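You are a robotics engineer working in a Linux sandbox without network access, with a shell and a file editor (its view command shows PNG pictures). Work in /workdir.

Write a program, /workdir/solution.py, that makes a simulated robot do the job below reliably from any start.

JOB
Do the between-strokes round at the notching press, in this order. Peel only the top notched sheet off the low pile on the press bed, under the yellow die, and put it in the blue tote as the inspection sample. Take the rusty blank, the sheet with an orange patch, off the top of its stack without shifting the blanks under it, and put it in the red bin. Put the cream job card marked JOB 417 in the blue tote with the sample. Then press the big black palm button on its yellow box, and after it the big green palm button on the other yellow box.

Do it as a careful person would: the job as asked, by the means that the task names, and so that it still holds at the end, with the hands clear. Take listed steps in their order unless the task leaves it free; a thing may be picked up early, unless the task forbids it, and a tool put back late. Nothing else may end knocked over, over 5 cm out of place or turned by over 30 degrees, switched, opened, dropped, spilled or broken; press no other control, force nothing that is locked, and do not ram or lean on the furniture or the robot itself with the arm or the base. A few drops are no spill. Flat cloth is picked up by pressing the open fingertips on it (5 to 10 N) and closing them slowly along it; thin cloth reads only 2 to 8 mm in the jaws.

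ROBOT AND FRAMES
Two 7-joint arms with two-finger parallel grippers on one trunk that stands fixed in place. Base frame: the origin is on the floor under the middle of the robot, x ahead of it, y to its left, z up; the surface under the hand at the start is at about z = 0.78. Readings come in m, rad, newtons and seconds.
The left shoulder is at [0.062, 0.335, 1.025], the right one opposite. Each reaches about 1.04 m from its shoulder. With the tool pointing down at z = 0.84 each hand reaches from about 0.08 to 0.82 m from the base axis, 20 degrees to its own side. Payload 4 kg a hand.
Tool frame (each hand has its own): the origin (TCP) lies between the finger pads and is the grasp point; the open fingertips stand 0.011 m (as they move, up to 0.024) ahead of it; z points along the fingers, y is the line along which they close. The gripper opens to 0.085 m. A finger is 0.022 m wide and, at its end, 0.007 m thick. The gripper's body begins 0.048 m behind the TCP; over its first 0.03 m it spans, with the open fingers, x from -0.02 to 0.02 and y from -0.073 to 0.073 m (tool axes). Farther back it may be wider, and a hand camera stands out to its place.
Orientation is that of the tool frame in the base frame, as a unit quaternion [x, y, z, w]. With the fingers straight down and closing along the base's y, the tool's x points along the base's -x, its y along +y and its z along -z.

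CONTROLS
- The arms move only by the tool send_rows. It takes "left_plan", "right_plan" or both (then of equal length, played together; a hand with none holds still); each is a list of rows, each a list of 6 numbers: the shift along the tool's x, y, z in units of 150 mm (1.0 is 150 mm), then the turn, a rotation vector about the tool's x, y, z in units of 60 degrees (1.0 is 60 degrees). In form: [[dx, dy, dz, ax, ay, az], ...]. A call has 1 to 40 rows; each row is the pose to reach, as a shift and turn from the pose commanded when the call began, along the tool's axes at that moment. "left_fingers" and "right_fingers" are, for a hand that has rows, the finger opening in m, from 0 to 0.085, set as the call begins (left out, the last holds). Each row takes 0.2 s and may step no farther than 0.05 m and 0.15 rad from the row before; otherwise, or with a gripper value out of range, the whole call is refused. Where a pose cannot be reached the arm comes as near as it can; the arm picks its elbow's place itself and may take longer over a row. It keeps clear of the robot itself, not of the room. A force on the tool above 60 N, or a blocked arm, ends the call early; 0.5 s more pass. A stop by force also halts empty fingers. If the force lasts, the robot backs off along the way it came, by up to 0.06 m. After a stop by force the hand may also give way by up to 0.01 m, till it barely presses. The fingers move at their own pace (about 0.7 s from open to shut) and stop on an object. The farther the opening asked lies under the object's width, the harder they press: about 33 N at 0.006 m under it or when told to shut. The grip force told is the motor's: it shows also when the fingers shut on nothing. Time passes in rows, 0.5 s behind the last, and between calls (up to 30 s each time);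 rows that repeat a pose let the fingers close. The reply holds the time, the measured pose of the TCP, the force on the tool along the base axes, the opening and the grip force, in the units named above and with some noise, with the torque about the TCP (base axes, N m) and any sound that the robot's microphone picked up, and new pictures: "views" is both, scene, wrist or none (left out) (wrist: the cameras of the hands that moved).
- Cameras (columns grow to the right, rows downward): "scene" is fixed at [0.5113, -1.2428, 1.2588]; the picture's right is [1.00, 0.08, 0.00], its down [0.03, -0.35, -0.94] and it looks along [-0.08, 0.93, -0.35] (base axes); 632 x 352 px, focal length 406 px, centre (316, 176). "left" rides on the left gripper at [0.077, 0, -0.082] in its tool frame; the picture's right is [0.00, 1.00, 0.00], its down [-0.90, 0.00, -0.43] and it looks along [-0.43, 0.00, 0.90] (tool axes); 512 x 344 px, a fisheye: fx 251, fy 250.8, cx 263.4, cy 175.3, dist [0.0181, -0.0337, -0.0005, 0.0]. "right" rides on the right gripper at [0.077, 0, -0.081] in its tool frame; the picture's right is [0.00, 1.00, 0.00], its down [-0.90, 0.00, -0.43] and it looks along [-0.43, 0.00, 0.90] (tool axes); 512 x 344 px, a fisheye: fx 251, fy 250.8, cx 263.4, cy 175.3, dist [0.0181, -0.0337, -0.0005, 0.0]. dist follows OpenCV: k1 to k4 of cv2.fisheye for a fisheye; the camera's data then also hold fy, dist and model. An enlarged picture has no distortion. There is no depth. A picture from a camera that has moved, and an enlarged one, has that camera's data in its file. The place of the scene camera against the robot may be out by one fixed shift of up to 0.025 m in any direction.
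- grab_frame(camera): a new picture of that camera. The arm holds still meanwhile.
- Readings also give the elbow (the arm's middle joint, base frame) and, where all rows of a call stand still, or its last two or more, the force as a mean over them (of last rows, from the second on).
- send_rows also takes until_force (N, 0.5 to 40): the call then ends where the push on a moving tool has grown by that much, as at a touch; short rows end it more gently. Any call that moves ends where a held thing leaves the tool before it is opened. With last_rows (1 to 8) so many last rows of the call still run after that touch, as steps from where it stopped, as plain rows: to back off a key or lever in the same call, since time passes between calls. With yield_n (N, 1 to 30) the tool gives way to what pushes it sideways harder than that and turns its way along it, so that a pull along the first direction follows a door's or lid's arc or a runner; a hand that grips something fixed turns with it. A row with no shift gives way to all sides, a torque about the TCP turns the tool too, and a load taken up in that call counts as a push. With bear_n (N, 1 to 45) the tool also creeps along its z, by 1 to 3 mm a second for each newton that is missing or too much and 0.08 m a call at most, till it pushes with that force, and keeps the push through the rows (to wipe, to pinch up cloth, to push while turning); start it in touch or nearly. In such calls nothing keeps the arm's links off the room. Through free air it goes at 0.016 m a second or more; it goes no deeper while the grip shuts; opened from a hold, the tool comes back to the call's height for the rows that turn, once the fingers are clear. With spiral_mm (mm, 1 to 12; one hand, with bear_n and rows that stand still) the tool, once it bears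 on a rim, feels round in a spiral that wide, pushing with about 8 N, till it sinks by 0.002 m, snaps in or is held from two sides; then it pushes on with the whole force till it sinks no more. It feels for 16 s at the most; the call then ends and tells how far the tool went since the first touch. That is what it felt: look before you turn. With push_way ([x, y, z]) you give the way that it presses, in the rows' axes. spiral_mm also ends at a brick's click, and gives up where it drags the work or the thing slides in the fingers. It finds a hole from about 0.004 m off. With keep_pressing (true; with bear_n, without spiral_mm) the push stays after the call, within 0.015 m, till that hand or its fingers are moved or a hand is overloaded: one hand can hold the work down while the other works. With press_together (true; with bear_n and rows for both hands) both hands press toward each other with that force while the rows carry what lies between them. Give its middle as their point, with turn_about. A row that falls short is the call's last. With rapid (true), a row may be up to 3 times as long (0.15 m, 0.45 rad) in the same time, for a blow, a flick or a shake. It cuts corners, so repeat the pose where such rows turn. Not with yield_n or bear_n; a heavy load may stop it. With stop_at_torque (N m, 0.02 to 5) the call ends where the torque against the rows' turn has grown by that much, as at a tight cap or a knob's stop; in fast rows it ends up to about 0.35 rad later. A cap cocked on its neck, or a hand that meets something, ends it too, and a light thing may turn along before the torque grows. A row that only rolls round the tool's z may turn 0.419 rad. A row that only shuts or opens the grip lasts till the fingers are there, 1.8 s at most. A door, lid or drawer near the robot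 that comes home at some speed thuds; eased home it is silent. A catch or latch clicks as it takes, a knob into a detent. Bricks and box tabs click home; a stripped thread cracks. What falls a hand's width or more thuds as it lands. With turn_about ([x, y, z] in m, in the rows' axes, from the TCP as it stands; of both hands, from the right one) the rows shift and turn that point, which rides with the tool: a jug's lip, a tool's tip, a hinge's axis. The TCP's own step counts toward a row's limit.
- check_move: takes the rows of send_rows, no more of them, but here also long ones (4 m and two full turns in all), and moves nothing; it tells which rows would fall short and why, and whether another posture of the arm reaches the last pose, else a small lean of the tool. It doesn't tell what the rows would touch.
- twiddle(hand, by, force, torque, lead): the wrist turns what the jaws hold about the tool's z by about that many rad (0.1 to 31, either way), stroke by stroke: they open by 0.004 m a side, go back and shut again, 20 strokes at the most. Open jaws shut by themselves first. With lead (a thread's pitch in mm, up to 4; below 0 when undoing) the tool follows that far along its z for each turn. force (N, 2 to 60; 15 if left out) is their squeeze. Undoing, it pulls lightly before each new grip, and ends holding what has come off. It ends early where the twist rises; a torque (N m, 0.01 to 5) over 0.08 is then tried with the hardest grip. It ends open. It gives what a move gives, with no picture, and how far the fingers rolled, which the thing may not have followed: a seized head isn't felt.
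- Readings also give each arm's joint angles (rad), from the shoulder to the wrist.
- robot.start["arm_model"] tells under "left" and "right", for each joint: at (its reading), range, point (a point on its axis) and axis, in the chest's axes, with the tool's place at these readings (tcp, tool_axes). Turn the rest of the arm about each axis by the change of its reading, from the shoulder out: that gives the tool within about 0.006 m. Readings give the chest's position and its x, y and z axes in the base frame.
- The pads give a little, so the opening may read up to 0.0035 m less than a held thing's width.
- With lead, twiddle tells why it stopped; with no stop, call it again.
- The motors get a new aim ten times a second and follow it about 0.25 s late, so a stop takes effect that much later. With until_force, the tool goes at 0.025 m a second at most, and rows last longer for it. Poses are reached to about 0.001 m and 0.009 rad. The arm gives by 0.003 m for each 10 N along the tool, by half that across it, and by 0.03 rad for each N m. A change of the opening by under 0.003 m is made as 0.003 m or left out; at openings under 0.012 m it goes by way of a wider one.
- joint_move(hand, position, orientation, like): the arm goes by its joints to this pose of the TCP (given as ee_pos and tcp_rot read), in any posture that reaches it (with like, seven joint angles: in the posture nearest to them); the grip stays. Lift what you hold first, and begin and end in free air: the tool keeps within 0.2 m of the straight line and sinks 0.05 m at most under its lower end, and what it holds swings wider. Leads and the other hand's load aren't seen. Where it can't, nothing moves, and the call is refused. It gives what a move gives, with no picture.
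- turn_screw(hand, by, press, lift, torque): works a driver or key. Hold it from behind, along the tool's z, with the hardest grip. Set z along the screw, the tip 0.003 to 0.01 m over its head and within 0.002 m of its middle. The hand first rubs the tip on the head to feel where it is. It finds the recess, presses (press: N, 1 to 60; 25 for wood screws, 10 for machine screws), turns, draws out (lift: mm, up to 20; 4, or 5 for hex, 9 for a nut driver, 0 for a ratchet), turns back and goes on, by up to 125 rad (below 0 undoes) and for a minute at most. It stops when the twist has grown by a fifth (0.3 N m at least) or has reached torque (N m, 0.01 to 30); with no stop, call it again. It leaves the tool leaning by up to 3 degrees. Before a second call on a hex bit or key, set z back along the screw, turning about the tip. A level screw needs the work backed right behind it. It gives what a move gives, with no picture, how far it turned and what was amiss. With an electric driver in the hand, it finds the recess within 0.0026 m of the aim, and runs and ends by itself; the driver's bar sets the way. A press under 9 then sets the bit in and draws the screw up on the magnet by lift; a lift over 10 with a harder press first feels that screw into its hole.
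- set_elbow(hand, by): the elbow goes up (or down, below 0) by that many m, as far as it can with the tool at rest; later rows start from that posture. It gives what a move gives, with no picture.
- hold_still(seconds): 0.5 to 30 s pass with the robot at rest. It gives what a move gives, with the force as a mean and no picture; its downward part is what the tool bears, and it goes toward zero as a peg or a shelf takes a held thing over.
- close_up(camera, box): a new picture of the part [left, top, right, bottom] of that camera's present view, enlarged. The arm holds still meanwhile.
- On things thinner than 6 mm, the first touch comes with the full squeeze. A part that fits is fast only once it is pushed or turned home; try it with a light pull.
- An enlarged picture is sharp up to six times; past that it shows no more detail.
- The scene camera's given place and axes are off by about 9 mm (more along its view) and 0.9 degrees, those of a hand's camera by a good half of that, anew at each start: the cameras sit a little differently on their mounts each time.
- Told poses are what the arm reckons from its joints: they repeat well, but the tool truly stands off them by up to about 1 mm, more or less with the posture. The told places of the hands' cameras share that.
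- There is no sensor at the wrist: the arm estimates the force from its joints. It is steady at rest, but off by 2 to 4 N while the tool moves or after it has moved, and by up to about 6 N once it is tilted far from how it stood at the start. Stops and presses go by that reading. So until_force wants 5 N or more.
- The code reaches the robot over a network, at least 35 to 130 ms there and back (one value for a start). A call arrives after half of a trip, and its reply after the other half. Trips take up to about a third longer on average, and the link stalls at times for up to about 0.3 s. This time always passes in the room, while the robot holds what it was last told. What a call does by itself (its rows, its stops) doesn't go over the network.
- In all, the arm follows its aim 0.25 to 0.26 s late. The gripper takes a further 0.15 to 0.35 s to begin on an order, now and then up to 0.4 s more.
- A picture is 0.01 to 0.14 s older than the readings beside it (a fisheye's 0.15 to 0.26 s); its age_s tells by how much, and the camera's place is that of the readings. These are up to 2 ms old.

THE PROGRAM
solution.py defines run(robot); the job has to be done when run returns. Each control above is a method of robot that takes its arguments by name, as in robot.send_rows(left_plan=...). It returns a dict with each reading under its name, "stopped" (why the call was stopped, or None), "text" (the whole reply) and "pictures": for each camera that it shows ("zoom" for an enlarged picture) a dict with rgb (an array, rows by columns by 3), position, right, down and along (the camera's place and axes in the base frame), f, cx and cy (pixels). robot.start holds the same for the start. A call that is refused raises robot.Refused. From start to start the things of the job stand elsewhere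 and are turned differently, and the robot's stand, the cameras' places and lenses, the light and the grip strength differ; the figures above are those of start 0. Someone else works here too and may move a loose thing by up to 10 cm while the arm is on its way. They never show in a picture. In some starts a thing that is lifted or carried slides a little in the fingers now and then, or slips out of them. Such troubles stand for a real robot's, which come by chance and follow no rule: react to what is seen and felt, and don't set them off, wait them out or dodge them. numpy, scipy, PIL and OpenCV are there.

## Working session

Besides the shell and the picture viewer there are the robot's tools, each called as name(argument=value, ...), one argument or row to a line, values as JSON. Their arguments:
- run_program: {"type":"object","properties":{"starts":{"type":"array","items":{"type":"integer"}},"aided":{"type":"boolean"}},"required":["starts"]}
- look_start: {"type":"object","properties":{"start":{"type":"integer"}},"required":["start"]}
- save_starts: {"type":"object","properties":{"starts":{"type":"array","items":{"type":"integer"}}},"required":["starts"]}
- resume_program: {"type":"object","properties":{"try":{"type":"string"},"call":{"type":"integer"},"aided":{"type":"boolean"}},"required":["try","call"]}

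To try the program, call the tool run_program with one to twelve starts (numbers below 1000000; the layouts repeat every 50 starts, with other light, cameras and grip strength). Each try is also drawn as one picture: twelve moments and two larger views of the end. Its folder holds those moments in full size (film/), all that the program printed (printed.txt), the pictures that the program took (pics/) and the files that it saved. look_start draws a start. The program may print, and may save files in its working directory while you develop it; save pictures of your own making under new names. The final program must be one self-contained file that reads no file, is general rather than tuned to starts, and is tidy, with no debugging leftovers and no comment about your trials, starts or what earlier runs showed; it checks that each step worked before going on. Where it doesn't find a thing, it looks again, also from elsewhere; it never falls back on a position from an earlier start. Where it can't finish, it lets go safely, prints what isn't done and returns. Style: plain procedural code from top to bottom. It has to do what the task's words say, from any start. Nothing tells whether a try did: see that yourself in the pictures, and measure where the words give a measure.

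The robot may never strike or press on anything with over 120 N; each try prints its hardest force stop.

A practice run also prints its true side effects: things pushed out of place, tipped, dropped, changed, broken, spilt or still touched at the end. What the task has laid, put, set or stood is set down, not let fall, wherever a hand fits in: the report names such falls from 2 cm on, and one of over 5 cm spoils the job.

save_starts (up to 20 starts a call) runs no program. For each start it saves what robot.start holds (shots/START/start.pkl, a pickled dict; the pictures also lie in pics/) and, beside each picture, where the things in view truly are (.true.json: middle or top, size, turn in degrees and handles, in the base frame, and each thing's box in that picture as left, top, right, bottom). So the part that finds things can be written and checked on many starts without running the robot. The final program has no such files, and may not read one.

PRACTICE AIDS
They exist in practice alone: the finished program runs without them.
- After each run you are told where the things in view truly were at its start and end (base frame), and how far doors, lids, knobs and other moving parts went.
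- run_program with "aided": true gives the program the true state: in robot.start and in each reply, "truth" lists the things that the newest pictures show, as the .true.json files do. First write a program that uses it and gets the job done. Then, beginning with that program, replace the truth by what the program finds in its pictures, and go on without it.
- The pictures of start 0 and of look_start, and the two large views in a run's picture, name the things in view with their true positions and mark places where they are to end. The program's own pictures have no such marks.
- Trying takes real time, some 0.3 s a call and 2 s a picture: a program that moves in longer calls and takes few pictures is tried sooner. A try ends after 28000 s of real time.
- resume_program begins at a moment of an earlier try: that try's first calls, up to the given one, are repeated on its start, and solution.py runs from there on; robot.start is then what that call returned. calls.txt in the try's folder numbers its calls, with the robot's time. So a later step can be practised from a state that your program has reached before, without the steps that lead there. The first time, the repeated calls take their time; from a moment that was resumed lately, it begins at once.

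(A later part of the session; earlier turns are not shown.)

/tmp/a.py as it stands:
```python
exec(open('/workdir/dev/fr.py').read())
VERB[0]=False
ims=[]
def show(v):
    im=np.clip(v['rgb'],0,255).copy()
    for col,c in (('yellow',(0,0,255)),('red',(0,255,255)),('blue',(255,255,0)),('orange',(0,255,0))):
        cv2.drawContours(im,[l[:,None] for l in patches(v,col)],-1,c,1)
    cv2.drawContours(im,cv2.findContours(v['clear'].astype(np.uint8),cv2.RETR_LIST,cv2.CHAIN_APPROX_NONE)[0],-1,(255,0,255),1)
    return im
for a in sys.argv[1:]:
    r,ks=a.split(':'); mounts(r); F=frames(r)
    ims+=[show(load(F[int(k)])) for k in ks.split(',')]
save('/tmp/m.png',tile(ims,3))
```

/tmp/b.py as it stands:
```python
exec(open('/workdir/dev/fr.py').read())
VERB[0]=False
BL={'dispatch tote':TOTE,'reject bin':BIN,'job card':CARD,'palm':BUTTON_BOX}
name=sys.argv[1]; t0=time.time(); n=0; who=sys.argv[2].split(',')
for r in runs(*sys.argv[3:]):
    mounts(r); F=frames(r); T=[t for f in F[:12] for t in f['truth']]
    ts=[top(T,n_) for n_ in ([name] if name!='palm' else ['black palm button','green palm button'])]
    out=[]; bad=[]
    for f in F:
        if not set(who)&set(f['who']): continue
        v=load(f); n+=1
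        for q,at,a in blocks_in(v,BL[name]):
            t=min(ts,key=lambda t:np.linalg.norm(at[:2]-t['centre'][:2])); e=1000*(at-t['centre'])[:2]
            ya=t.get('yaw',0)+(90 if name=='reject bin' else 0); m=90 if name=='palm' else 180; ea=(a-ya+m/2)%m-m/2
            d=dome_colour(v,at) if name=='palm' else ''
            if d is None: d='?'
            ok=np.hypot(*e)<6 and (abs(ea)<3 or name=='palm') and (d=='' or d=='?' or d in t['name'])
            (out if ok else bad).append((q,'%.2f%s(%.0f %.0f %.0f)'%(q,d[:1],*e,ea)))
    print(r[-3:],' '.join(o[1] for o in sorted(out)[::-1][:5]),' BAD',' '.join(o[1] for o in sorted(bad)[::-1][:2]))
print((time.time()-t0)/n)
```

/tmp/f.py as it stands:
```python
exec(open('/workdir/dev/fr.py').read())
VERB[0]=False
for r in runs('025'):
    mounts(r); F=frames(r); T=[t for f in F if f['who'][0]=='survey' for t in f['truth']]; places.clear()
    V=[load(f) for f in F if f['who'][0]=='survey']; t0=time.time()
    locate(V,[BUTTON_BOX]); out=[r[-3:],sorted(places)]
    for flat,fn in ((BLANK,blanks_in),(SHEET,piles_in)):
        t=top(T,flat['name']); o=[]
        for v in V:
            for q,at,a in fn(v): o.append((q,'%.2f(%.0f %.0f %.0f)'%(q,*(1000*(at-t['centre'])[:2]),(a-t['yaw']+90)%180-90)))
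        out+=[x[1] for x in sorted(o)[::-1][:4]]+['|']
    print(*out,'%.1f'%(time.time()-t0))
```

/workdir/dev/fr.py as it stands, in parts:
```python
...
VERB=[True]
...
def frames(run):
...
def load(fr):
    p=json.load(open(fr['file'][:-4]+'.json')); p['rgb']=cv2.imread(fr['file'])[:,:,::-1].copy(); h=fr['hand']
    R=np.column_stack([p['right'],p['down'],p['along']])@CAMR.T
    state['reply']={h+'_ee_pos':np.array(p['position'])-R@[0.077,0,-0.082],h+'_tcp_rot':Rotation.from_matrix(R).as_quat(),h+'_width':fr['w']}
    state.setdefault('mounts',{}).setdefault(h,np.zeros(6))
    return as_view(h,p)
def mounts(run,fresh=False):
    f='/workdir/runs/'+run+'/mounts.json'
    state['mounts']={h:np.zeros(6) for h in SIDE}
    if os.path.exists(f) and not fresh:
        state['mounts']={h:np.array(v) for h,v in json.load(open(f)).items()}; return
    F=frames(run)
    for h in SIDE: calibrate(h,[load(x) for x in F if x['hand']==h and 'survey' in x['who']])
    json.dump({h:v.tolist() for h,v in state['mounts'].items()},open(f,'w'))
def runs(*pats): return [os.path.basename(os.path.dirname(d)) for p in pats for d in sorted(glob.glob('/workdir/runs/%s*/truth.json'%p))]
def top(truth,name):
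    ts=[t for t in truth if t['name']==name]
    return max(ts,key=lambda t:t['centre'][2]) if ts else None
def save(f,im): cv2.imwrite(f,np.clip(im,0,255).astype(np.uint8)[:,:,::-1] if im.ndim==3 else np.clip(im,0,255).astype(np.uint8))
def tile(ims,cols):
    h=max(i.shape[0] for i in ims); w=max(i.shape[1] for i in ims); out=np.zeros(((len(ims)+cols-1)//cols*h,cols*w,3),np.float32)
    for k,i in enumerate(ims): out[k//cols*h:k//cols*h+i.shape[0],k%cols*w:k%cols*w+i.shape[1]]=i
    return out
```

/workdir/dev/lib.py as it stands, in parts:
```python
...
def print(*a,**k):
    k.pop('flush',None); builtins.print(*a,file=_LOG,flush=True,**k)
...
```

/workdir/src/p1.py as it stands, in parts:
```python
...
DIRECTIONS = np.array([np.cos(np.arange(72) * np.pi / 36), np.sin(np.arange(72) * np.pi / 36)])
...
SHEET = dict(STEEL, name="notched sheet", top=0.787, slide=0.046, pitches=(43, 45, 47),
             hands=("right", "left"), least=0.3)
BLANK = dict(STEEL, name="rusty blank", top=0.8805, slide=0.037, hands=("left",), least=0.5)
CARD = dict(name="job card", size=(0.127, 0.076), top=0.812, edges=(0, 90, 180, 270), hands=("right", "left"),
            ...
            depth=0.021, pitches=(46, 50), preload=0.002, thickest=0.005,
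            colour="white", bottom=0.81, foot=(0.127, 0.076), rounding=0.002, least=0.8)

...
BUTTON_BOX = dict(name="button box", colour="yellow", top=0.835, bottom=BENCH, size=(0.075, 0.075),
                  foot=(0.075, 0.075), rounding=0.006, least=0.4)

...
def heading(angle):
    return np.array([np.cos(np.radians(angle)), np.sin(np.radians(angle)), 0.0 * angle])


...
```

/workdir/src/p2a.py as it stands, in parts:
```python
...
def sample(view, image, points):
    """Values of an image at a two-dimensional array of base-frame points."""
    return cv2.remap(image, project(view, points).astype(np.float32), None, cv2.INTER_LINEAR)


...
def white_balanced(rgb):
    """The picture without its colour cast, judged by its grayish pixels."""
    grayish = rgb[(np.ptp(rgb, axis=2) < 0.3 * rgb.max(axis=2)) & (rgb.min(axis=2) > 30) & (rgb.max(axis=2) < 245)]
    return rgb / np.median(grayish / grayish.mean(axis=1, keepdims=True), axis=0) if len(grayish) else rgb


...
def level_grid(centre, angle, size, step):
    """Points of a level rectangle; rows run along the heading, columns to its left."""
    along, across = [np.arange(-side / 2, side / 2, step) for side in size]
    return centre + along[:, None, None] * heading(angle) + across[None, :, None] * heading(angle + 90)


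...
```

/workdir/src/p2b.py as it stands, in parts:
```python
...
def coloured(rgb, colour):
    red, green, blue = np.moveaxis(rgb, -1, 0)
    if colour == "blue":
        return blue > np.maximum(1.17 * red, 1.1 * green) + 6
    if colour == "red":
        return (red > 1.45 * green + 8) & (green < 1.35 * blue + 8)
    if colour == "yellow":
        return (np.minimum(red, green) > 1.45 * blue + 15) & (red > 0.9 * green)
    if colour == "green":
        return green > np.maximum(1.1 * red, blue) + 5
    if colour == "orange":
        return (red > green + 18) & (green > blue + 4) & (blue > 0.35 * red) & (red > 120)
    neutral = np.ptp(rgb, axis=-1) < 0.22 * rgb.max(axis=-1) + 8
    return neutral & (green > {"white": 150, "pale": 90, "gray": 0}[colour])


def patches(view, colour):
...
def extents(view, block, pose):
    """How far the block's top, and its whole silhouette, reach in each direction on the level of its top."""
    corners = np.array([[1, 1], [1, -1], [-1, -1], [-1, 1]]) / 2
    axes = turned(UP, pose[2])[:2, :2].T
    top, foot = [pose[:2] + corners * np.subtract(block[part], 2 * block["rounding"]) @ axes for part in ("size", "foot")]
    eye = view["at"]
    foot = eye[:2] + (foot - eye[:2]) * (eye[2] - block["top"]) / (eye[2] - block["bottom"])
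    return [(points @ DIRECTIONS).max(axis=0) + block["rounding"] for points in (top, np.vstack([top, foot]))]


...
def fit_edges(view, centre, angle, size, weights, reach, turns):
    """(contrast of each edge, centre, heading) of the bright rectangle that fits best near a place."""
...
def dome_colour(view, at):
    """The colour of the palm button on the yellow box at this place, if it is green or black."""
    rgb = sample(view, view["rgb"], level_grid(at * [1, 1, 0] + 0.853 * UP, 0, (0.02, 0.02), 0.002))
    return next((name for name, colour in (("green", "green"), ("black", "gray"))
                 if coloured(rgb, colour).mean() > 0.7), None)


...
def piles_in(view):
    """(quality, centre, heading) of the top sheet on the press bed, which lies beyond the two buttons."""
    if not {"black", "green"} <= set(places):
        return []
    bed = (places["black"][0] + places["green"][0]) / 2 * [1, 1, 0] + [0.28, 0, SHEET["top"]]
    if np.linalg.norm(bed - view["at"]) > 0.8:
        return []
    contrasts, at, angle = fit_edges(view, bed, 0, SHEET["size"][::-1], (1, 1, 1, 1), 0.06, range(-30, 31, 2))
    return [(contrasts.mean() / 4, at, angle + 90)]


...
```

```bash
cd /workdir; python3 - <<'EOF'
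import re
p='src/p2a.py'; s=open(p).read()
s=s.replace('''    return rgb / np.median(grayish / grayish.mean(axis=1, keepdims=True), axis=0) if len(grayish) else rgb
''','''    cast = np.median(grayish / grayish.mean(axis=1, keepdims=True), axis=0) if len(grayish) else 1
    return np.minimum(rgb / cast, 255)
''')
open(p,'w').write(s)
p='src/p2b.py'; s=open(p).read()
s=s.replace('''        return (np.minimum(red, green) > 1.45 * blue + 15) & (red > 0.9 * green)''','''        return (np.minimum(red, green) > 1.17 * blue + 8) & (red > 0.9 * green) & (red < 1.35 * green + 5)''')
s=s.replace('''    neutral = np.ptp(rgb, axis=-1) < 0.22 * rgb.max(axis=-1) + 8
    return neutral & (green > {"white": 150, "pale": 90, "gray": 0}[colour])''','''    neutral = np.ptp(rgb, axis=-1) < 0.22 * rgb.max(axis=-1) + 8
    if colour == "black":
        return neutral & (green < red + 10) & (green < 200)
    return neutral & (green > {"white": 150, "pale": 90}[colour])''')
s=s.replace('''    return next((name for name, colour in (("green", "green"), ("black", "gray"))
                 if coloured(rgb, colour).mean() > 0.7), None)''','''    return next((colour for colour in ("green", "black") if coloured(rgb, colour).mean() > 0.7), None)''')
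open(p,'w').write(s)
EOF
python3 /tmp/b.py palm survey,look_from,press_button 025 034; python3 /tmp/a.py 034_start188:1,2,9 034_start161:9,10,11
```

```text
102 0.66g(2 -1 1) 0.64g(1 -1 1) 0.58b(-0 -1 1) 0.57g(2 -0 2) 0.57b(-0 1 0)  BAD 0.51b(-104 -513 20) 0.47?(-88 -504 -4)
108 0.74b(1 -3 -1) 0.70g(2 -3 -1) 0.64g(1 -3 -1) 0.58g(2 -2 1) 0.54g(2 -3 1)  BAD 0.53b(-5 -9 -11) 0.46b(-11 -12 -29)
111 0.59b(0 -1 1) 0.54g(2 -1 1) 0.51g(1 -0 2) 0.50b(-0 -0 1) 0.49g(2 5 -2)  BAD 0.53b(-4 5 13) 0.41?(-94 -511 5)
116 0.86b(-1 1 0) 0.72g(0 0 1) 0.62g(-0 0 1) 0.56b(-2 2 2) 0.54g(-5 3 3)  BAD 0.51?(-104 -500 -5) 0.49?(-92 -507 -1)
124 0.74g(1 -2 -1) 0.70g(1 -1 -7) 0.67b(2 -2 -1) 0.66g(-0 -2 2) 0.63b(2 -2 1)  BAD 0.51g(10 19 -5) 0.48b(-12 -15 -38)
127 0.90b(-1 -2 1) 0.86g(0 -1 1) 0.66g(-1 -1 1) 0.62b(-3 -3 0) 0.58g(-1 -0 2)  BAD 0.54b(-7 -15 -16) 0.49?(-5 -26 -8)
128 0.82b(1 -2 -0) 0.74g(-0 -3 -1) 0.59g(-0 -0 1) 0.58g(-1 -1 -1) 0.55g(-0 -1 -1)  BAD 0.47g(-5 10 18) 0.44?(-104 -506 2)
133 0.81b(2 0 1) 0.75g(3 0 1) 0.67g(2 2 -1) 0.64g(2 1 2) 0.56g(2 1 -2)  BAD 0.52b(-7 -7 -22) 0.48g(-9 10 19)
138 0.80g(1 0 -1) 0.76g(1 1 -1) 0.61g(-0 -0 2) 0.57b(4 2 1) 0.56b(-1 -2 1)  BAD 0.51?(-107 -516 -1) 0.42?(-105 -512 -1)
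141 0.51b(2 -1 -1) 0.51b(1 1 -1) 0.49g(2 1 -2) 0.47b(1 -2 3) 0.44b(0 -2 -4)  BAD 0.47?(-105 -514 -3) 0.42?(-107 -513 -2)
142 0.77b(0 -1 1) 0.74g(1 -2 1) 0.66g(0 -1 1) 0.61b(0 -1 1) 0.58g(-2 -4 3)  BAD 0.42?(-203 61 2) 0.41?(-111 -503 -0)
149 0.88b(-1 -2 -0) 0.83g(-1 -2 -1) 0.62g(-2 -1 1) 0.61g(-0 -1 2) 0.58b(-2 -1 1)  BAD 0.50?(-88 -504 0) 0.42?(-105 -509 18)
161 0.84b(1 -2 1) 0.79g(1 -2 0) 0.79g(1 -2 1) 0.77g(1 -2 -1) 0.67g(0 1 2)  BAD 0.48?(-106 -531 17) 0.47g(-0 7 8)
188 0.73g(1 -2 -2) 0.67g(2 -3 -1) 0.63g(0 -1 -2) 0.61b(-0 -0 -1) 0.61g(-0 -1 1)  BAD 0.66?(-104 -499 -1) 0.58?(-108 -521 -7)
191 0.57b(-2 0 1) 0.48g(0 1 -1) 0.45g(-0 2 -1) 0.43b(-2 5 -2) 0.39g(-1 -4 2)  BAD 0.45?(-111 -525 12) 0.44?(-105 -511 0)
0.14892442707944972
```

View /tmp/m.png

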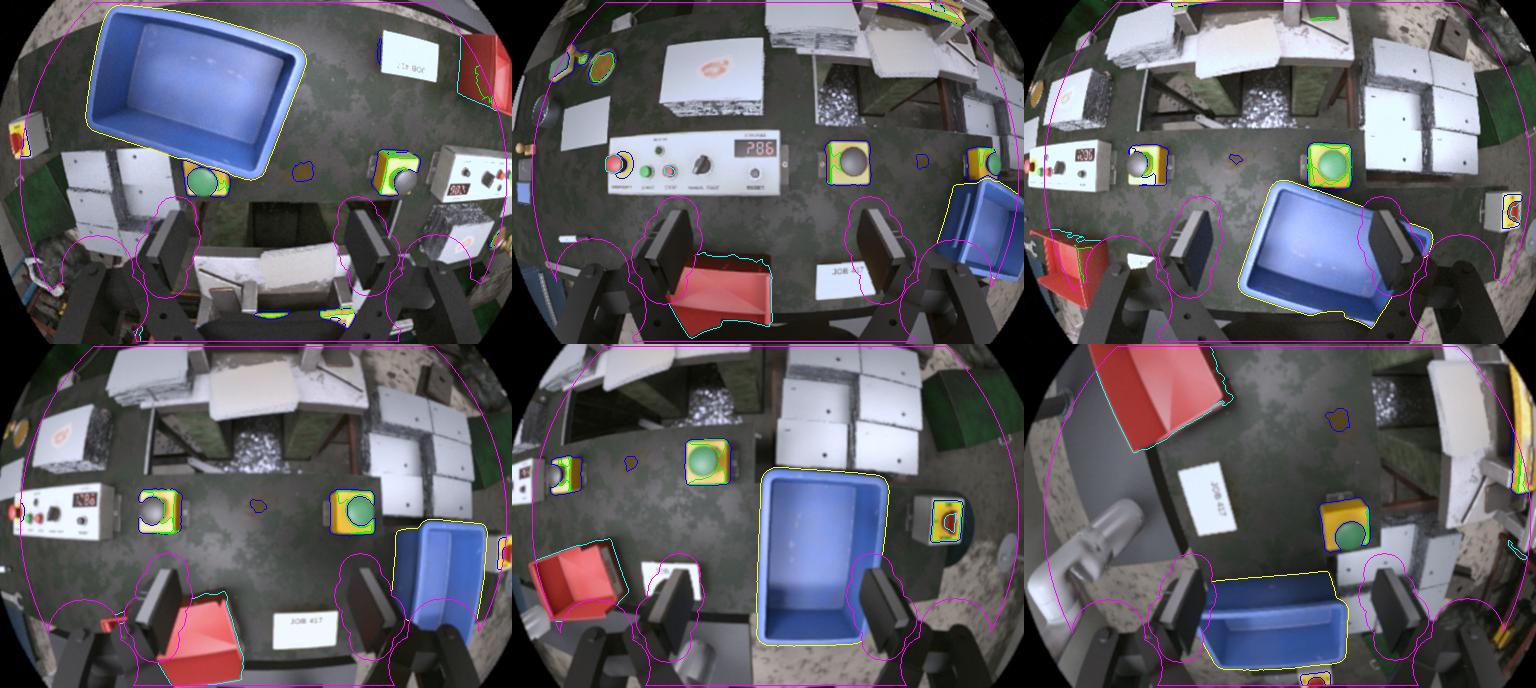

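```bash
cd /workdir; python3 - <<'EOF'
p='src/p2b.py'; s=open(p).read()
s=s.replace('''    """How far the block's top, and its whole silhouette, reach in each direction on the level of its top."""''','''    """How far the block's colour reaches, at least and at most, in each direction on the level of its top."""''')
s=s.replace('''    return [(points @ DIRECTIONS).max(axis=0) + block["rounding"] for points in (top, np.vstack([top, foot]))]''','''    whole = np.vstack([top, foot])
    return [(points @ DIRECTIONS).max(axis=0) + block["rounding"]
            for points in (whole if block is BUTTON_BOX else top, whole)]''')
open(p,'w').write(s)
EOF
python3 /tmp/b.py palm survey,look_from,press_button 025 034
cat > /tmp/g.py <<'EOF'
exec(open('/workdir/dev/fr.py').read())
VERB[0]=False
for r in runs('025','034'):
    mounts(r); F=frames(r); T=[t for f in F[:14] for t in f['truth']]; t=top(T,'rusty blank'); out=[r[-3:]]
    for f in F:
        if 'survey' not in f['who']: continue
        v=load(f); c=np.array(t['centre']); g=level_grid(c,t['yaw'],(0.15,0.09),0.002)
        if sample(v,v['clear'],g).min()>0.99 and np.linalg.norm(c-v['at'])<0.55:
            rgb=sample(v,cv2.GaussianBlur(v['rgb'],(0,0),0.7),g).reshape(-1,3); k=np.argsort(rgb[:,2]-rgb[:,0])
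            out.append('%s/%s'%(rgb[k[:200]].mean(0).astype(int),np.median(rgb,0).astype(int)))
    print(*out[:5])
EOF
python3 /tmp/g.py
```

```text
102 0.79g(2 -1 1) 0.77g(1 -1 1) 0.76b(-0 2 -0) 0.73b(0 -1 -1) 0.72g(2 -0 2)  BAD 0.30b(-99 -577 -4) 0.23b(-96 -578 16)
108 0.80g(2 -2 -1) 0.75g(2 -2 1) 0.74b(1 -3 -1) 0.70g(2 -3 -1) 0.68b(2 -2 -2)  BAD 0.52g(-0 -6 2) 0.39b(2 -4 -3)
111 0.71b(0 -1 -1) 0.67b(-0 -0 -1) 0.67g(2 -1 1) 0.66b(0 1 -3) 0.63g(1 -0 2)  BAD 0.29b(-109 -584 3) 0.14b(2 551 29)
116 0.86b(-1 1 0) 0.77g(-0 0 -0) 0.73b(-2 1 2) 0.72g(0 0 1) 0.68b(-1 1 -1)  BAD 0.42b(-4 -0 1) 0.31g(-3 7 -6)
124 0.82g(-0 -2 2) 0.81b(2 -2 1) 0.74g(1 -2 -1) 0.67b(2 -2 -1) 0.66b(-0 -1 -1)  BAD 0.34b(-1 -10 2) 0.26?(-109 -503 -5)
127 0.90b(-1 -2 1) 0.86g(0 -1 1) 0.80g(-1 -1 1) 0.76b(-3 -3 -1) 0.76b(1 -2 0)  BAD 0.38b(-3 -2 2) 0.30b(-98 -575 -3)
128 0.82b(1 -2 -0) 0.76g(-0 -0 1) 0.74g(-0 -3 -1) 0.74g(-1 -1 -1) 0.71b(2 -1 1)  BAD 0.42b(-1 -4 1) 0.34b(-95 -579 6)
133 0.81b(2 0 1) 0.80g(2 2 1) 0.77g(2 2 -1) 0.75g(3 0 1) 0.70g(2 1 -2)  BAD 0.55b(4 7 -0) 0.42b(1 6 -3)
138 0.88g(1 0 -1) 0.84g(1 1 -2) 0.76b(4 2 1) 0.75g(0 1 1) 0.70b(3 -1 3)  BAD 0.46b(10 -0 -1) 0.27?(-110 -499 -5)
141 0.71b(2 -1 1) 0.68b(1 1 -1) 0.67b(1 -3 2) 0.61g(2 2 -1) 0.57g(2 1 -2)  BAD 0.26?(-108 -500 -3)
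142 0.81g(0 -1 1) 0.77b(0 -1 1) 0.75b(0 -1 1) 0.75g(-1 -1 -1) 0.74g(1 -2 1)  BAD 0.24b(-17 -41 -5) 0.10?(-203 61 5)
149 0.88b(-1 -2 -0) 0.83g(-1 -2 -1) 0.75g(-1 -1 0) 0.73b(0 0 1) 0.61b(-0 -1 4)  BAD 0.29b(-112 -568 -0) 0.24b(-102 -574 -5)
161 0.85b(1 -2 1) 0.81g(1 -2 -0) 0.79g(1 -2 1) 0.77g(1 -2 0) 0.74b(-0 -2 -1)  BAD 0.51b(0 0 2) 0.37b(1 0 -6)
188 0.87g(2 -2 -2) 0.81b(-0 -0 -1) 0.78g(0 -1 -0) 0.75g(0 -2 -2) 0.73g(-0 -2 1)  BAD 0.30b(5 -4 2) 0.26b(-3 4 2)
191 0.73b(-1 1 -1) 0.65g(0 1 -1) 0.63g(-0 2 -1) 0.57b(0 -1 4) 0.55b(-0 4 1)  BAD 0.50b(-1 -0 -2) 0.27?(-111 -503 -5)
0.13967000322388898
102 [205 162 152]/[180 181 190] [225 179 172]/[220 213 226]
108 [199 160 152]/[175 176 186] [187 150 144]/[181 177 191]
111 [222 179 171]/[196 197 210] [227 183 180]/[222 217 235]
116 [181 144 135]/[159 160 168] [170 135 129]/[164 159 170]
124 [211 171 163]/[188 190 204] [212 172 167]/[207 204 219]
127 [215 175 167]/[190 193 207] [194 158 152]/[192 188 202]
128 [202 163 155]/[177 180 192] [198 161 156]/[187 185 201]
133 [224 184 177]/[199 203 217] [223 182 178]/[216 212 230]
138 [226 182 174]/[203 204 217] [218 175 168]/[212 207 220] [210 169 161]/[188 188 199]
141 [208 166 157]/[186 187 198] [201 160 154]/[194 189 204] [210 168 159]/[186 187 199]
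142 [238 190 181]/[209 209 221] [210 168 161]/[202 197 208]
149 [226 181 172]/[199 201 215] [240 194 189]/[238 232 252]
161 [175 147 145]/[174 174 189] [192 164 162]/[185 184 198]
188 [202 172 168]/[198 200 215]
191 [194 158 155]/[164 165 178] [221 180 174]/[212 208 223] [209 174 168]/[185 186 198]
```

```bash
cd /workdir; python3 - <<'EOF'
p='src/p2b.py'; s=open(p).read()
s=s.replace('''        return (red > green + 18) & (green > blue + 4) & (blue > 0.35 * red) & (red > 120)''','''        return (red > np.maximum(green, blue) + 14) & (blue > 0.5 * red) & (red > 110)''')
open(p,'w').write(s)
p='src/p1.py'; s=open(p).read()
s=s.replace("rounding=0.006, least=0.4)","rounding=0.006, least=0.5)").replace("rounding=0.002, least=0.8)","rounding=0.002, least=0.85)")
open(p,'w').write(s)
EOF
sed -i "s/runs('025')/runs('025','034')/" /tmp/f.py; python3 /tmp/f.py
cat > /tmp/h.py <<'EOF'
exec(open('/workdir/dev/fr.py').read())
VERB[0]=False
ims=[]
for r in runs('025_start102','025_start149','034'):
    mounts(r); F=frames(r); T=[t for f in F if f['who'][0]=='survey' for t in f['truth']]
    t=top(T,'notched sheet'); c=np.array(t['centre'])
    V=[load(f) for f in F if f['who'][0]=='survey']
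    V=sorted(V,key=lambda v:np.linalg.norm(v['at']-c)+10*(sample(v,v['clear'],level_grid(c,0,(0.1,0.1),0.01)).min()<0.99))[:3]
    for v in V:
        g=level_grid(c,t['yaw']+90,(0.2,0.25),0.001); im=sample(v,v['rgb'],g)[::-1,::-1].copy()
        for a in (40,160): im[a,::6]=(255,0,0)
        for a in (32,217): im[::6,a]=(255,0,0)
        ims.append(im)
    print([v['at'].round(2) for v in V])
save('/tmp/m.png',tile(ims,6))
EOF
python3 /tmp/h.py
```

```text
102 ['black', 'green'] 0.81(1 -1 0) 0.68(2 -2 0) 0.60(0 -1 0) 0.48(3 -3 0) | 0.49(-12 1 -5) 0.46(-16 8 -5) 0.39(-16 0 -7) 0.34(-20 9 -3) | 7.7
108 ['black', 'green'] 0.67(2 -2 0) 0.63(4 -1 0) 0.59(2 -3 0) 0.42(3 1 0) | 0.45(-12 -4 -5) 0.43(3 -2 -1) 0.40(-12 1 -5) 0.29(-17 1 -5) | 8.6
111 ['black', 'green'] 0.80(1 -1 0) 0.71(1 1 0) 0.57(-2 -1 0) 0.36(-188 67 0) | 0.47(-15 8 -5) 0.43(-16 2 -5) 0.37(-5 41 -5) 0.27(-17 3 -3) | 6.3
116 ['black', 'green'] 0.78(-3 0 0) 0.76(-2 1 0) 0.54(-2 -2 0) 0.48(-2 1 0) | 0.43(-17 2 -7) 0.41(-18 11 -7) 0.38(-19 -1 -7) 0.35(-23 11 -3) | 6.0
124 ['black', 'green'] 0.69(6 -2 0) 0.65(4 -1 0) 0.58(5 -0 0) 0.36(-184 54 0) | 0.47(-18 2 -5) 0.46(-15 -2 -5) 0.44(-11 0 -5) 0.31(-19 -3 -7) | 6.0
127 ['black', 'green'] 0.73(1 -1 0) 0.69(3 -2 0) 0.65(-7 -7 0) 0.42(2 -3 0) | 0.47(-20 8 -3) 0.44(-13 1 -5) 0.37(-21 7 -3) 0.26(-10 -66 -5) | 8.3
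128 ['black', 'green'] 0.76(3 -0 0) 0.63(-1 -0 0) 0.62(5 -2 0) 0.49(-189 66 0) | 0.48(-12 2 -5) 0.43(-16 -2 -5) 0.38(-17 0 -5) 0.34(-25 38 -7) | 9.4
133 ['black', 'green'] 0.68(2 2 0) 0.67(1 1 0) 0.58(0 2 0) 0.41(-194 42 0) | 0.51(2 2 -1) 0.45(-11 1 -5) 0.41(-15 7 -7) 0.22(-29 39 -43) | 11.0
138 ['black', 'green'] 0.69(5 3 0) 0.61(3 2 0) 0.61(4 4 0) 0.35(-184 56 0) | 0.48(-16 -1 -5) 0.45(-10 6 -5) 0.37(-22 9 -3) 0.37(-19 1 -7) | 8.0
141 ['black', 'green'] 0.77(3 -0 0) 0.72(1 -1 0) 0.71(2 -0 0) 0.39(3 -1 0) | 0.44(-14 6 -7) 0.43(-14 -0 -5) 0.40(-16 0 -7) 0.36(-25 47 -11) | 6.1
142 ['black', 'green'] 0.77(1 0 0) 0.75(-0 -1 0) 0.48(-2 -3 0) 0.43(-0 2 0) | 0.46(-16 -2 -5) 0.44(-15 6 -5) 0.42(-17 0 -7) 0.34(-21 45 -9) | 7.1
149 ['black', 'green'] 0.80(0 1 0) 0.75(1 2 0) 0.67(-2 -2 0) 0.47(1 0 0) | 0.55(-12 5 -5) 0.44(-17 -2 -5) 0.39(-19 8 -5) 0.26(-10 -66 -5) | 6.8
161 ['black'] | | 0.3
[array([ 0.5 , -0.23,  1.28]), array([ 0.42, -0.36,  1.21]), array([0.5 , 0.22, 1.28])]
[array([ 0.5 , -0.22,  1.28]), array([ 0.42, -0.36,  1.21]), array([0.5 , 0.22, 1.28])]Traceback (most recent call last):
  File "/tmp/f.py", line 10, in <module>
    for q,at,a in fn(v): o.append((q,'%.2f(%.0f %.0f %.0f)'%(q,*(1000*(at-t['centre'])[:2]),(a-t['yaw']+90)%180-90)))
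                                                                          ~^^^^^^^^^^
TypeError: 'NoneType' object is not subscriptable
Traceback (most recent call last):
  File "/tmp/h.py", line 6, in <module>
    t=top(T,'notched sheet'); c=np.array(t['centre'])
                                         ~^^^^^^^^^^
TypeError: 'NoneType' object is not subscriptable
```

View /tmp/m.png

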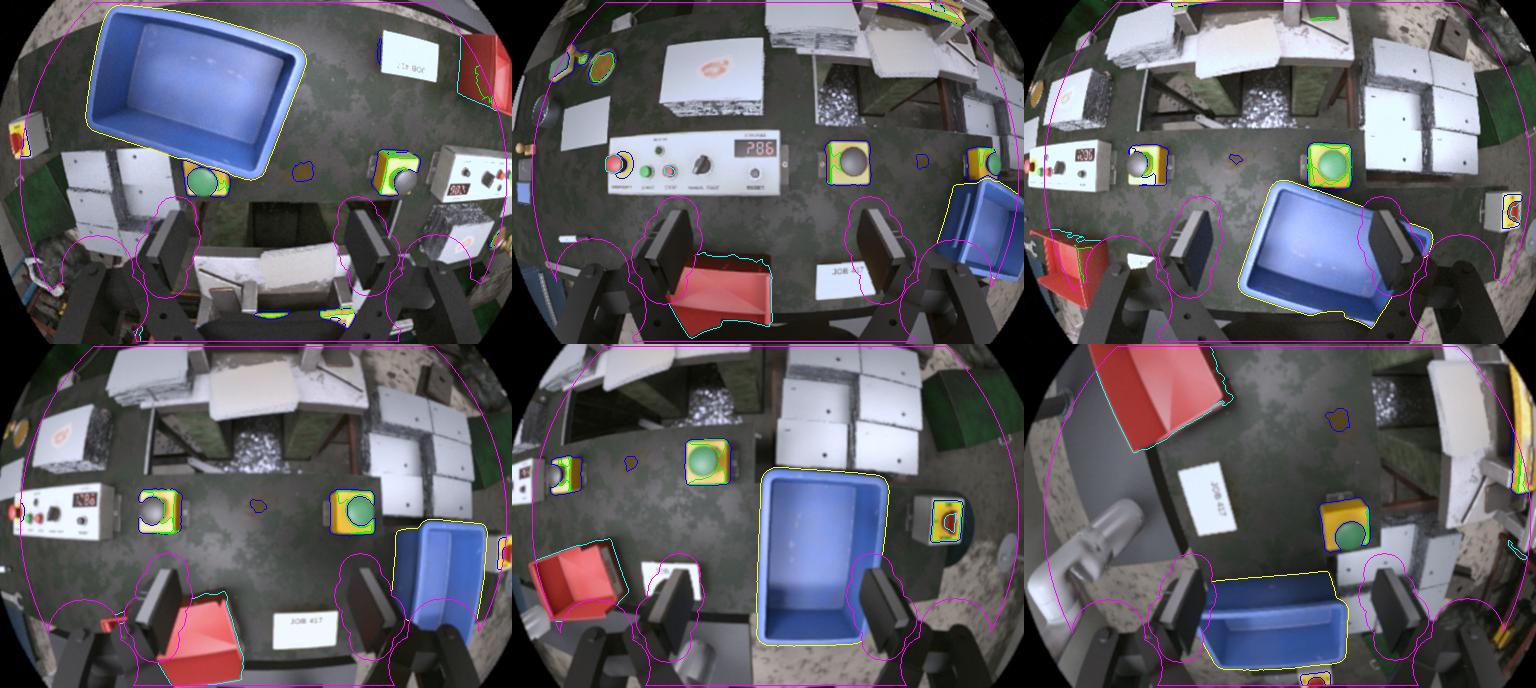

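```bash
cd /workdir; sed -i "s/f\['who'\]\[0\]=='survey'/'survey' in f['who']/g" /tmp/h.py /tmp/f.py; python3 /tmp/h.py
```

```text
[array([ 0.5 , -0.23,  1.28]), array([ 0.42, -0.36,  1.21]), array([0.5 , 0.22, 1.28])]
[array([ 0.5 , -0.22,  1.28]), array([ 0.42, -0.36,  1.21]), array([0.5 , 0.22, 1.28])]
[array([ 0.46, -0.18,  1.21]), array([ 0.46, -0.34,  1.21]), array([ 0.5 , -0.22,  1.28])]
[array([ 0.49, -0.22,  1.29]), array([ 0.34, -0.2 ,  1.23]), array([0.5 , 0.22, 1.28])]
[array([ 0.5 , -0.22,  1.28]), array([0.5 , 0.22, 1.28]), array([0.41, 0.29, 1.21])]
```

View /tmp/m.png

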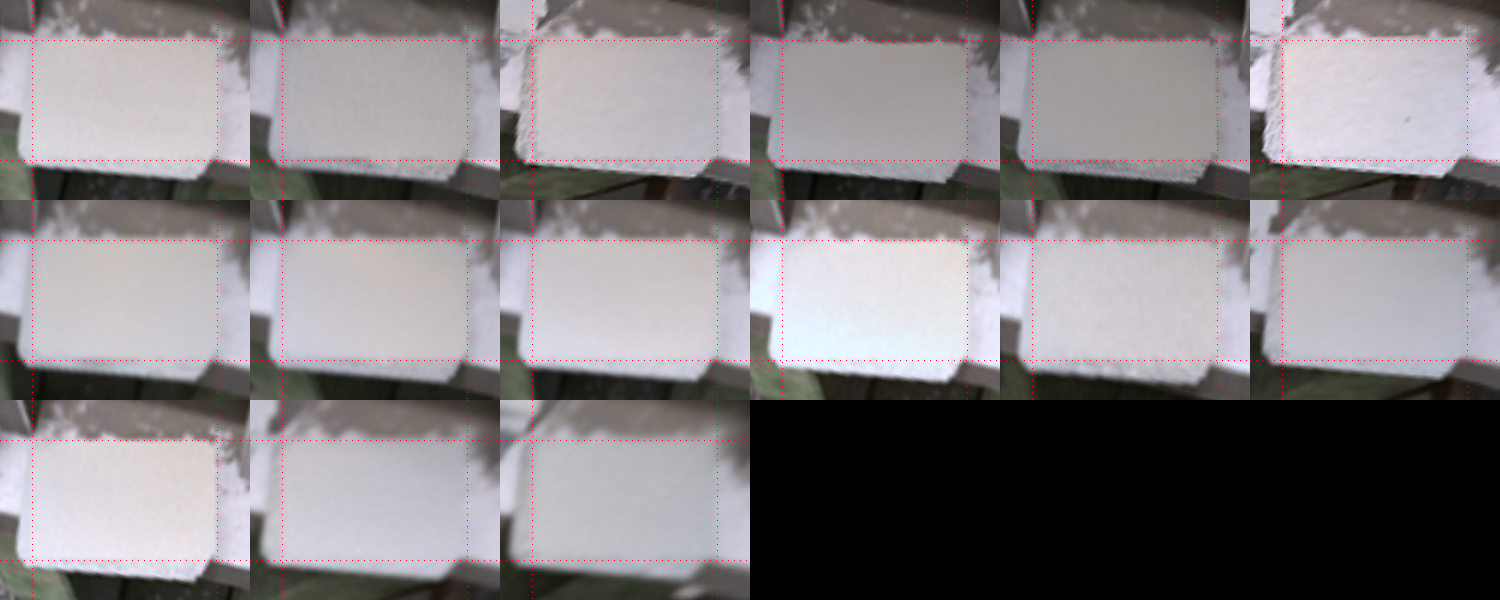

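```bash
cd /workdir; python3 - <<'EOF'
p='src/p2b.py'; s=open(p).read()
s=s.replace('''    contrasts, at, angle = fit_edges(view, bed, 0, SHEET["size"][::-1], (1, 1, 1, 1), 0.06, range(-30, 31, 2))
    return''','''    contrasts, at, angle = fit_edges(view, bed, 0, SHEET["size"][::-1], (1, 1, 1, 1), 0.06, range(-30, 31, 2))
    _, at, angle = fit_edges(view, at, angle, SHEET["size"][::-1], (0, 1, 0.5, 0.5), 0.025, range(-10, 11))
    return''')
open(p,'w').write(s)
p='src/p1.py'; s=open(p).read()
s=s.replace('hands=("left",), least=0.5)','hands=("left",), least=0.55)')
open(p,'w').write(s)
EOF
python3 /tmp/f.py
```

```text
102 ['black', 'green'] 0.81(1 -1 0) 0.68(2 -2 0) 0.60(0 -1 0) 0.48(3 -3 0) | 0.49(4 -4 -1) 0.46(2 -1 0) 0.39(4 0 -2) 0.34(-6 36 1) | 8.9
108 ['black', 'green'] 0.67(2 -2 0) 0.63(4 -1 0) 0.59(2 -3 0) 0.42(3 1 0) | 0.45(3 -4 0) 0.43(4 -2 -1) 0.40(6 -5 -1) 0.29(-36 1 3) | 7.5
111 ['black', 'green'] 0.80(1 -1 0) 0.71(1 1 0) 0.57(-2 -1 0) 0.36(-188 67 0) | 0.47(2 -3 -1) 0.43(2 -1 0) 0.37(-4 41 -4) 0.27(-35 4 -13) | 7.8
116 ['black', 'green'] 0.78(-3 0 0) 0.76(-2 1 0) 0.54(-2 -2 0) 0.48(-2 1 0) | 0.43(-1 -0 0) 0.41(-1 0 -1) 0.38(-5 17 1) 0.35(-4 17 0) | 7.1
124 ['black', 'green'] 0.69(6 -2 0) 0.65(4 -1 0) 0.58(5 -0 0) 0.36(-184 54 0) | 0.47(0 -0 -1) 0.46(1 -1 0) 0.44(7 -6 -1) 0.31(-0 -4 0) | 6.5
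127 ['black', 'green'] 0.73(1 -1 0) 0.69(3 -2 0) 0.65(-7 -7 0) 0.42(2 -3 0) | 0.47(-4 -0 0) 0.44(4 4 -3) 0.37(-3 -0 -2) 0.26(-26 -93 0) | 6.5
128 ['black', 'green'] 0.76(3 -0 0) 0.63(-1 -0 0) 0.62(5 -2 0) 0.49(-189 66 0) | 0.48(5 5 -3) 0.43(-0 -0 -1) 0.38(3 1 -1) 0.34(-9 39 -3) | 7.2
133 ['black', 'green'] 0.68(2 2 0) 0.67(1 1 0) 0.58(0 2 0) 0.41(-194 42 0) | 0.51(2 2 0) 0.45(9 4 -2) 0.41(3 0 -2) 0.22(-33 43 -46) | 8.0
138 ['black', 'green'] 0.69(5 3 0) 0.61(3 2 0) 0.61(4 4 0) 0.35(-184 56 0) | 0.48(-1 1 0) 0.45(8 -0 -1) 0.37(-5 15 1) 0.37(-4 11 0) | 8.8
141 ['black', 'green'] 0.77(3 -0 0) 0.72(1 -1 0) 0.71(2 -0 0) 0.39(3 -1 0) | 0.44(4 -3 -1) 0.43(1 1 -1) 0.40(4 2 -1) 0.36(-9 43 -2) | 5.9
142 ['black', 'green'] 0.77(1 0 0) 0.75(-0 -1 0) 0.48(-2 -3 0) 0.43(-0 2 0) | 0.46(-0 -1 0) 0.44(2 -2 0) 0.42(2 0 -1) 0.34(-7 43 -2) | 7.9
149 ['black', 'green'] 0.80(0 1 0) 0.75(1 2 0) 0.67(-2 -2 0) 0.47(1 0 0) | 0.55(4 -1 -1) 0.44(-3 -1 0) 0.39(0 1 -1) 0.26(-26 -93 -2) | 5.9
161 ['black', 'green'] 0.69(2 -1 0) 0.61(1 -2 0) 0.57(-1 -3 0) 0.28(-156 180 0) | 0.46(2 -1 0) 0.43(2 -1 -1) 0.43(3 -1 -1) 0.39(5 -4 -1) | 8.2
188 ['black', 'green'] 0.70(0 -0 0) 0.48(-1 1 0) 0.34(-196 5 0) 0.32(-195 -136 0) | 0.50(-35 -1 3) 0.47(1 -2 -2) 0.46(3 -1 -1) 0.37(1 -2 -1) | 8.1
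191 ['black', 'green'] 0.66(-1 1 0) 0.59(-0 2 0) 0.49(-2 2 0) 0.46(0 1 0) | 0.51(-0 1 0) 0.50(-37 -1 -11) 0.48(-3 14 0) 0.39(3 -0 -2) | 10.2
```

```bash
cd /workdir; python3 - <<'EOF'
p='src/p2b.py'; s=open(p).read()
s=s.replace('''    _, at, angle = fit_edges(view, at, angle, SHEET["size"][::-1], (0, 1, 0.5, 0.5), 0.025, range(-10, 11))
''','''    # The lower sheets fan out towards the robot; only the far edge is surely the top sheet's.
    _, at, angle = fit_edges(view, at + 0.01 * heading(angle), angle, SHEET["size"][::-1], (0, 1, 0.5, 0.5),
                             0.016, range(-10, 11))
''')
open(p,'w').write(s)
EOF
python3 /tmp/f.py | cut -d'|' -f2; cat /tmp/e.py
```

```text
 0.49(4 -4 -1) 0.46(2 -1 0) 0.39(4 0 -2) 0.34(-1 16 1) 
 0.45(3 -4 0) 0.43(4 -2 -1) 0.40(6 -5 -1) 0.29(-24 5 5) 
 0.47(2 -3 -1) 0.43(2 -1 0) 0.37(-4 41 -4) 0.27(-16 4 -13) 
 0.43(-1 -0 0) 0.41(-1 0 -1) 0.38(-1 1 -1) 0.35(-4 17 0) 
 0.47(0 -0 -1) 0.46(2 -1 -1) 0.44(7 -5 -1) 0.31(-1 -4 0) 
 0.47(-4 -0 0) 0.44(4 4 -3) 0.37(-3 -1 -1) 0.26(-15 -61 -15) 
 0.48(5 5 -3) 0.43(-1 -0 -1) 0.38(3 2 -1) 0.34(-9 39 -3) 
 0.51(2 2 0) 0.45(9 4 -2) 0.41(3 0 -2) 0.22(-33 43 -46) 
 0.48(-1 1 0) 0.45(8 -0 -1) 0.37(-5 15 1) 0.37(-4 11 1) 
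 0.44(4 -3 -1) 0.43(1 1 -1) 0.40(4 2 -1) 0.36(-9 43 -2) 
 0.46(-0 -1 0) 0.44(2 -2 0) 0.42(2 0 -1) 0.34(-7 43 -2) 
 0.55(4 -1 -1) 0.44(-3 -1 0) 0.39(0 1 -1) 0.26(-16 -62 -15) 
 0.46(2 -1 0) 0.43(2 -1 -1) 0.43(3 -1 -1) 0.39(5 -4 -1) 
 0.50(-6 9 5) 0.47(1 -2 -2) 0.46(3 -1 -1) 0.37(1 -2 -1) 
 0.51(-0 1 0) 0.50(-24 0 -8) 0.48(-3 14 0) 0.39(3 -0 -2) 
exec(open('/workdir/dev/fr.py').read())
rng=np.random.default_rng(0)
for flat in (SHEET,BLANK,CARD):
  name=flat['name']; print(name)
  for r in runs('025'):
    mounts(r); F=[f for f in frames(r) if f['who'][0]=='find_flat']
    F=[f for f in F if top(f['truth'],name) and np.linalg.norm(np.subtract(top(f['truth'],name)['centre'],json.load(open(f['file'][:-4]+'.json'))['position'])[:2])<0.14 and (f['w']<0.05)==(flat is CARD)]
    out=[]
    for k,f in enumerate(F):
        t=top(f['truth'],name); v=load(f); c=np.array(t['centre']); c[2]=flat['top']; a=t['yaw']+90
        w=(1,1,1,1) if flat is CARD else (1,0,.5,.5) if k else (0,1,.5,.5)
        con,at,an=fit_edges(v,c+np.r_[rng.uniform(-.01,.01,2),0],a+rng.uniform(-3,3),flat['size'][::-1],w,0.025,range(-8,9))
        e=1000*(at-c)@turned(UP,a)
        out.append('%5.1f %5.1f %4.1f [%s]'%(e[0],e[1],an-a,' '.join('%.1f'%x for x in con)))
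    print('  ',r[-3:],' | '.join(out))
```

```bash
cd /workdir; grep -l -i -E "left the|slip" runs/*/log.txt runs/*/printed.txt runs/*/calls.txt 2>/dev/null; grep -h -i -E "left the|leaves|slip" runs/*/log.txt | cut -c1-220 | head -20; ls runs/034_start161; python3 /tmp/b.py "dispatch tote" survey,look_from 034;  python3 /tmp/b.py "reject bin" survey,look_from 034; python3 /tmp/b.py "job card" survey,look_from 025 034
```

```text
runs/010_start1/log.txt
runs/011_start1/log.txt
runs/025_start102/log.txt
runs/006_start0/printed.txt
runs/025_start102/printed.txt
go right t=30.8 [ 0.7411 -0.1716  0.8123] err 9.9mm F [-0.2  2.7 -2. ] w 0.0 16.8 stop stopped in row 5 (right hand): the held thing left the tool; the commanded pose is now the measured one
raw right t=34.4 [ 0.7382 -0.1709  0.8086] off [-1.0724  0.0323 -0.7919] F [ 0.5  2.3 -0.6] w 0.0 16.5 stopped in row 4 (right hand): the held thing left the tool; the commanded pose is now the measured one
 70 167.9 l send_rows  send<move<put [0.3407 0.2207 1.0642] F [ 0.1 -3.4  0.2] w 0.0 35.2  the held thing left the tool heard: thud
FAILED the left hand did not arrive (stopped in row 4 (left hand): the held thing left the tool; the commanded pose is now the measured one)
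calls.txt
film
film.png
log.txt
mounts.json
pics
printed.txt
solution.py
truth.json
161 0.83(2 -2 0) 0.64(2 -1 0)  BAD 0.63(1 -9 -0) 0.39(3 -6 -1)
188 0.89(-0 -1 0) 0.87(-1 -0 0) 0.75(-3 2 -1) 0.71(-3 2 -1) 0.68(-1 -1 0)  BAD 0.22(-38 81 -43) 0.19(-38 93 -54)
191 0.66(1 2 1) 0.64(-0 -1 0) 0.49(5 -3 -2) 0.49(-2 -4 -1) 0.39(-2 -4 1)  BAD 0.62(3 7 0) 0.40(0 -7 1)
0.0793307660117982
161 0.57(1 -1 -1) 0.55(-0 -1 -0) 0.54(-0 -2 1) 0.37(1 -1 -0) 0.37(1 -1 -0)  BAD 0.33(10 -2 7) 0.30(6 -3 3)
188 0.80(-1 -1 0) 0.67(1 -0 0) 0.59(1 -1 1) 0.58(1 -1 -0) 0.56(-0 -2 -0)  BAD 0.48(-18 10 9) 0.40(4 -7 3)
191 0.84(0 0 0) 0.70(-2 4 -1) 0.55(1 0 0) 0.40(0 -1 1)  BAD 0.26(-21 -41 -45) 0.26(24 -102 -84)
0.07407468084305052
102 0.98(1 -2 1) 0.93(0 -2 0) 0.92(-0 -3 -0) 0.89(-1 -3 -1) 0.52(0 -1 0)  BAD 0.64(243 262 88) 0.50(350 -442 -1)
108 0.99(0 -3 -0) 0.99(1 -2 0) 0.97(0 -3 -0) 0.95(0 -4 -1) 0.76(-1 -3 -0)  BAD 0.70(251 505 -89) 0.57(251 -233 -3)
111 0.98(-0 -1 1) 0.98(-1 -2 -0) 0.98(-0 -2 0) 0.96(-1 -1 0) 0.76(-1 -3 0)  BAD 0.66(243 503 -89) 0.54(272 -289 -1)
116 0.98(-2 0 -0) 0.85(-1 1 -0) 0.79(-2 -1 0) 0.66(-2 1 1) 0.27(-4 1 -2)  BAD 0.56(249 -492 -4) 0.43(403 201 2)
124 0.98(1 -1 1) 0.95(-0 -2 -1) 0.71(-1 -2 -1) 0.65(-3 -0 1) 0.63(2 -2 -0)  BAD 0.54(353 -505 -1) 0.41(272 -592 -1)
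127 0.96(-1 -4 0) 0.86(-1 -3 0) 0.74(-1 -2 -0) 0.49(-2 -4 -1) 0.28(-4 -4 -2)  BAD 0.61(241 152 -89) 0.41(279 -559 81)
128 0.99(-0 -0 0) 0.99(-1 -1 -0) 0.98(-1 -1 0) 0.94(-2 -2 0) 0.85(1 -3 1)  BAD 0.35(346 899 4) 0.32(345 890 -86)
133 0.99(0 1 0) 0.99(-0 0 -0) 0.95(-1 -1 -0) 0.49(-0 1 1) 0.47(0 5 1)  BAD 0.96(-1 7 -0) 0.75(1 6 0)
138 0.96(2 1 0) 0.96(3 -2 1) 0.90(0 -1 0) 0.83(-1 2 1) 0.72(2 -0 -0)  BAD 0.55(307 -677 -21) 0.52(249 -536 -4)
141 0.98(1 -1 0) 0.98(-0 -3 -0) 0.97(0 -1 0) 0.73(-1 -2 -0) 0.51(-2 5 0)  BAD 0.67(320 615 9) 0.60(348 -681 -1)
142 0.99(-1 -1 -1) 0.99(-1 -1 -0) 0.98(-1 -2 0) 0.81(-2 -3 1) 0.76(-0 -0 0)  BAD 0.61(250 -224 -3) 0.58(247 513 -83)
149 0.99(-1 -0 0) 0.97(-1 -5 -0) 0.76(-1 -1 1) 0.49(-2 -1 1) 0.33(-4 -4 -2)  BAD 0.64(240 160 89) 0.62(347 -793 -4)
161 0.99(-1 -1 0) 0.98(-0 -2 -0) 0.98(0 -2 1) 0.96(-0 -1 -0) 0.95(-1 -2 0)  BAD 0.56(279 -370 1) 0.51(278 -371 1)
188 0.98(0 -0 -0) 0.98(-0 0 0) 0.98(-1 -1 0) 0.92(-1 -1 -0) 0.88(-2 -1 1)  BAD 0.79(241 197 -90) 0.58(359 -519 -3)
191 0.97(-1 -0 0) 0.94(0 1 1) 0.91(-0 -2 0) 0.75(-1 -0 0) 0.74(-1 -1 -1)  BAD 0.68(246 -582 -2) 0.67(383 -554 -19)
0.24245302924692957
```

```bash
cd /workdir; python3 - <<'EOF'
import json,glob,collections
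c=collections.defaultdict(set)
for f in glob.glob('shots/*/**/*.true.json',recursive=True):
    d=json.load(open(f)); d=d if isinstance(d,list) else d.get('things',d)
    for t in d: c[t['name']].add(f.split('/')[1])
print({k:len(v) for k,v in c.items()})
EOF
grep -n -B14 -A3 "held thing left" runs/025_start102/log.txt | cut -c1-170
```

```text
{'notched sheet': 50, 'dispatch tote': 50, 'rusty blank': 50, 'reject bin': 50, 'job card': 50, 'black palm button': 50, 'green palm button': 50, 'counter reset button': 49, 'mode selector': 44, 'stop button': 34, 'sanding block': 41, 'start button': 17, 'steel blank': 27, 'strapped blank bundle': 8, 'mains isolator': 1, 'emergency stop knob': 1}
86- 64 157.8 l send_rows  send<pinch_up<take [0.64   0.2054 0.9533] F [-2.8 -3.9 -4.9] w 0.0008 36.3  
87-      HELD rusty blank [-0.028  0.     0.049]
88- 65 159.2 l send_rows  send<move<take [0.6409 0.2049 1.0045] F [-2.4 -3.9 -3.5] w 0.0008 36.9  
89-      HELD rusty blank [-0.028  0.     0.049]
90- 66 160.2 l send_rows  send<move<take [0.6398 0.206  1.0025] F [-1.8 -3.9 -3.1] w 0.0008 36.2  
91-      HELD rusty blank [-0.029  0.     0.05 ]
92- 67 162.7 l send_rows  send<move<rise [0.6202 0.2059 1.1302] F [-1.5 -3.1 -2.6] w 0.0008 36.5  
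93-      HELD rusty blank [-0.029 -0.     0.05 ]
94-PUT 3 78 True [np.float64(2.09), np.float64(2.91), np.float64(3.12), np.float64(3.38), np.float64(3.69), np.float64(3.91), np.float64(6.18)]
95- 68 166.6 l joint_move joints_to<swing<travel [0.3407 0.221  1.1703] F [ 1.2 -2.6 -1.8] w 0.0008 35.8 [ 0.4 -0.1 -0.1  1.6  0.1  1.5  1.1] 
96-      HELD rusty blank [-0.029  0.     0.05 ]
97- 69 166.6 l grab_frame find_box<put [0.3407 0.221  1.1703] F [ 1.2 -2.6 -1.8] w 0.0008 35.8  
98-      HELD rusty blank [-0.028  0.     0.05 ]
99-      TRUE rusty blank [0.348, 0.249, 1.121] -87.0 tilt 80
100: 70 167.9 l send_rows  send<move<put [0.3407 0.2207 1.0642] F [ 0.1 -3.4  0.2] w 0.0 35.2  the held thing left the tool heard: thud
101:FAILED the left hand did not arrive (stopped in row 4 (left hand): the held thing left the tool; the commanded pose is now the measured one)
```

```bash
cd /workdir; cat runs/025_start102/printed.txt | cut -c1-400 | head -30; tail -3 runs/025_start102/calls.txt | cut -c1-300
```

```text
the left hand did not arrive (stopped in row 4 (left hand): the held thing left the tool; the commanded pose is now the measured one)
68 166.6 s joint_move
69 166.7 s grab_frame
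70 167.9 s send_rows
```

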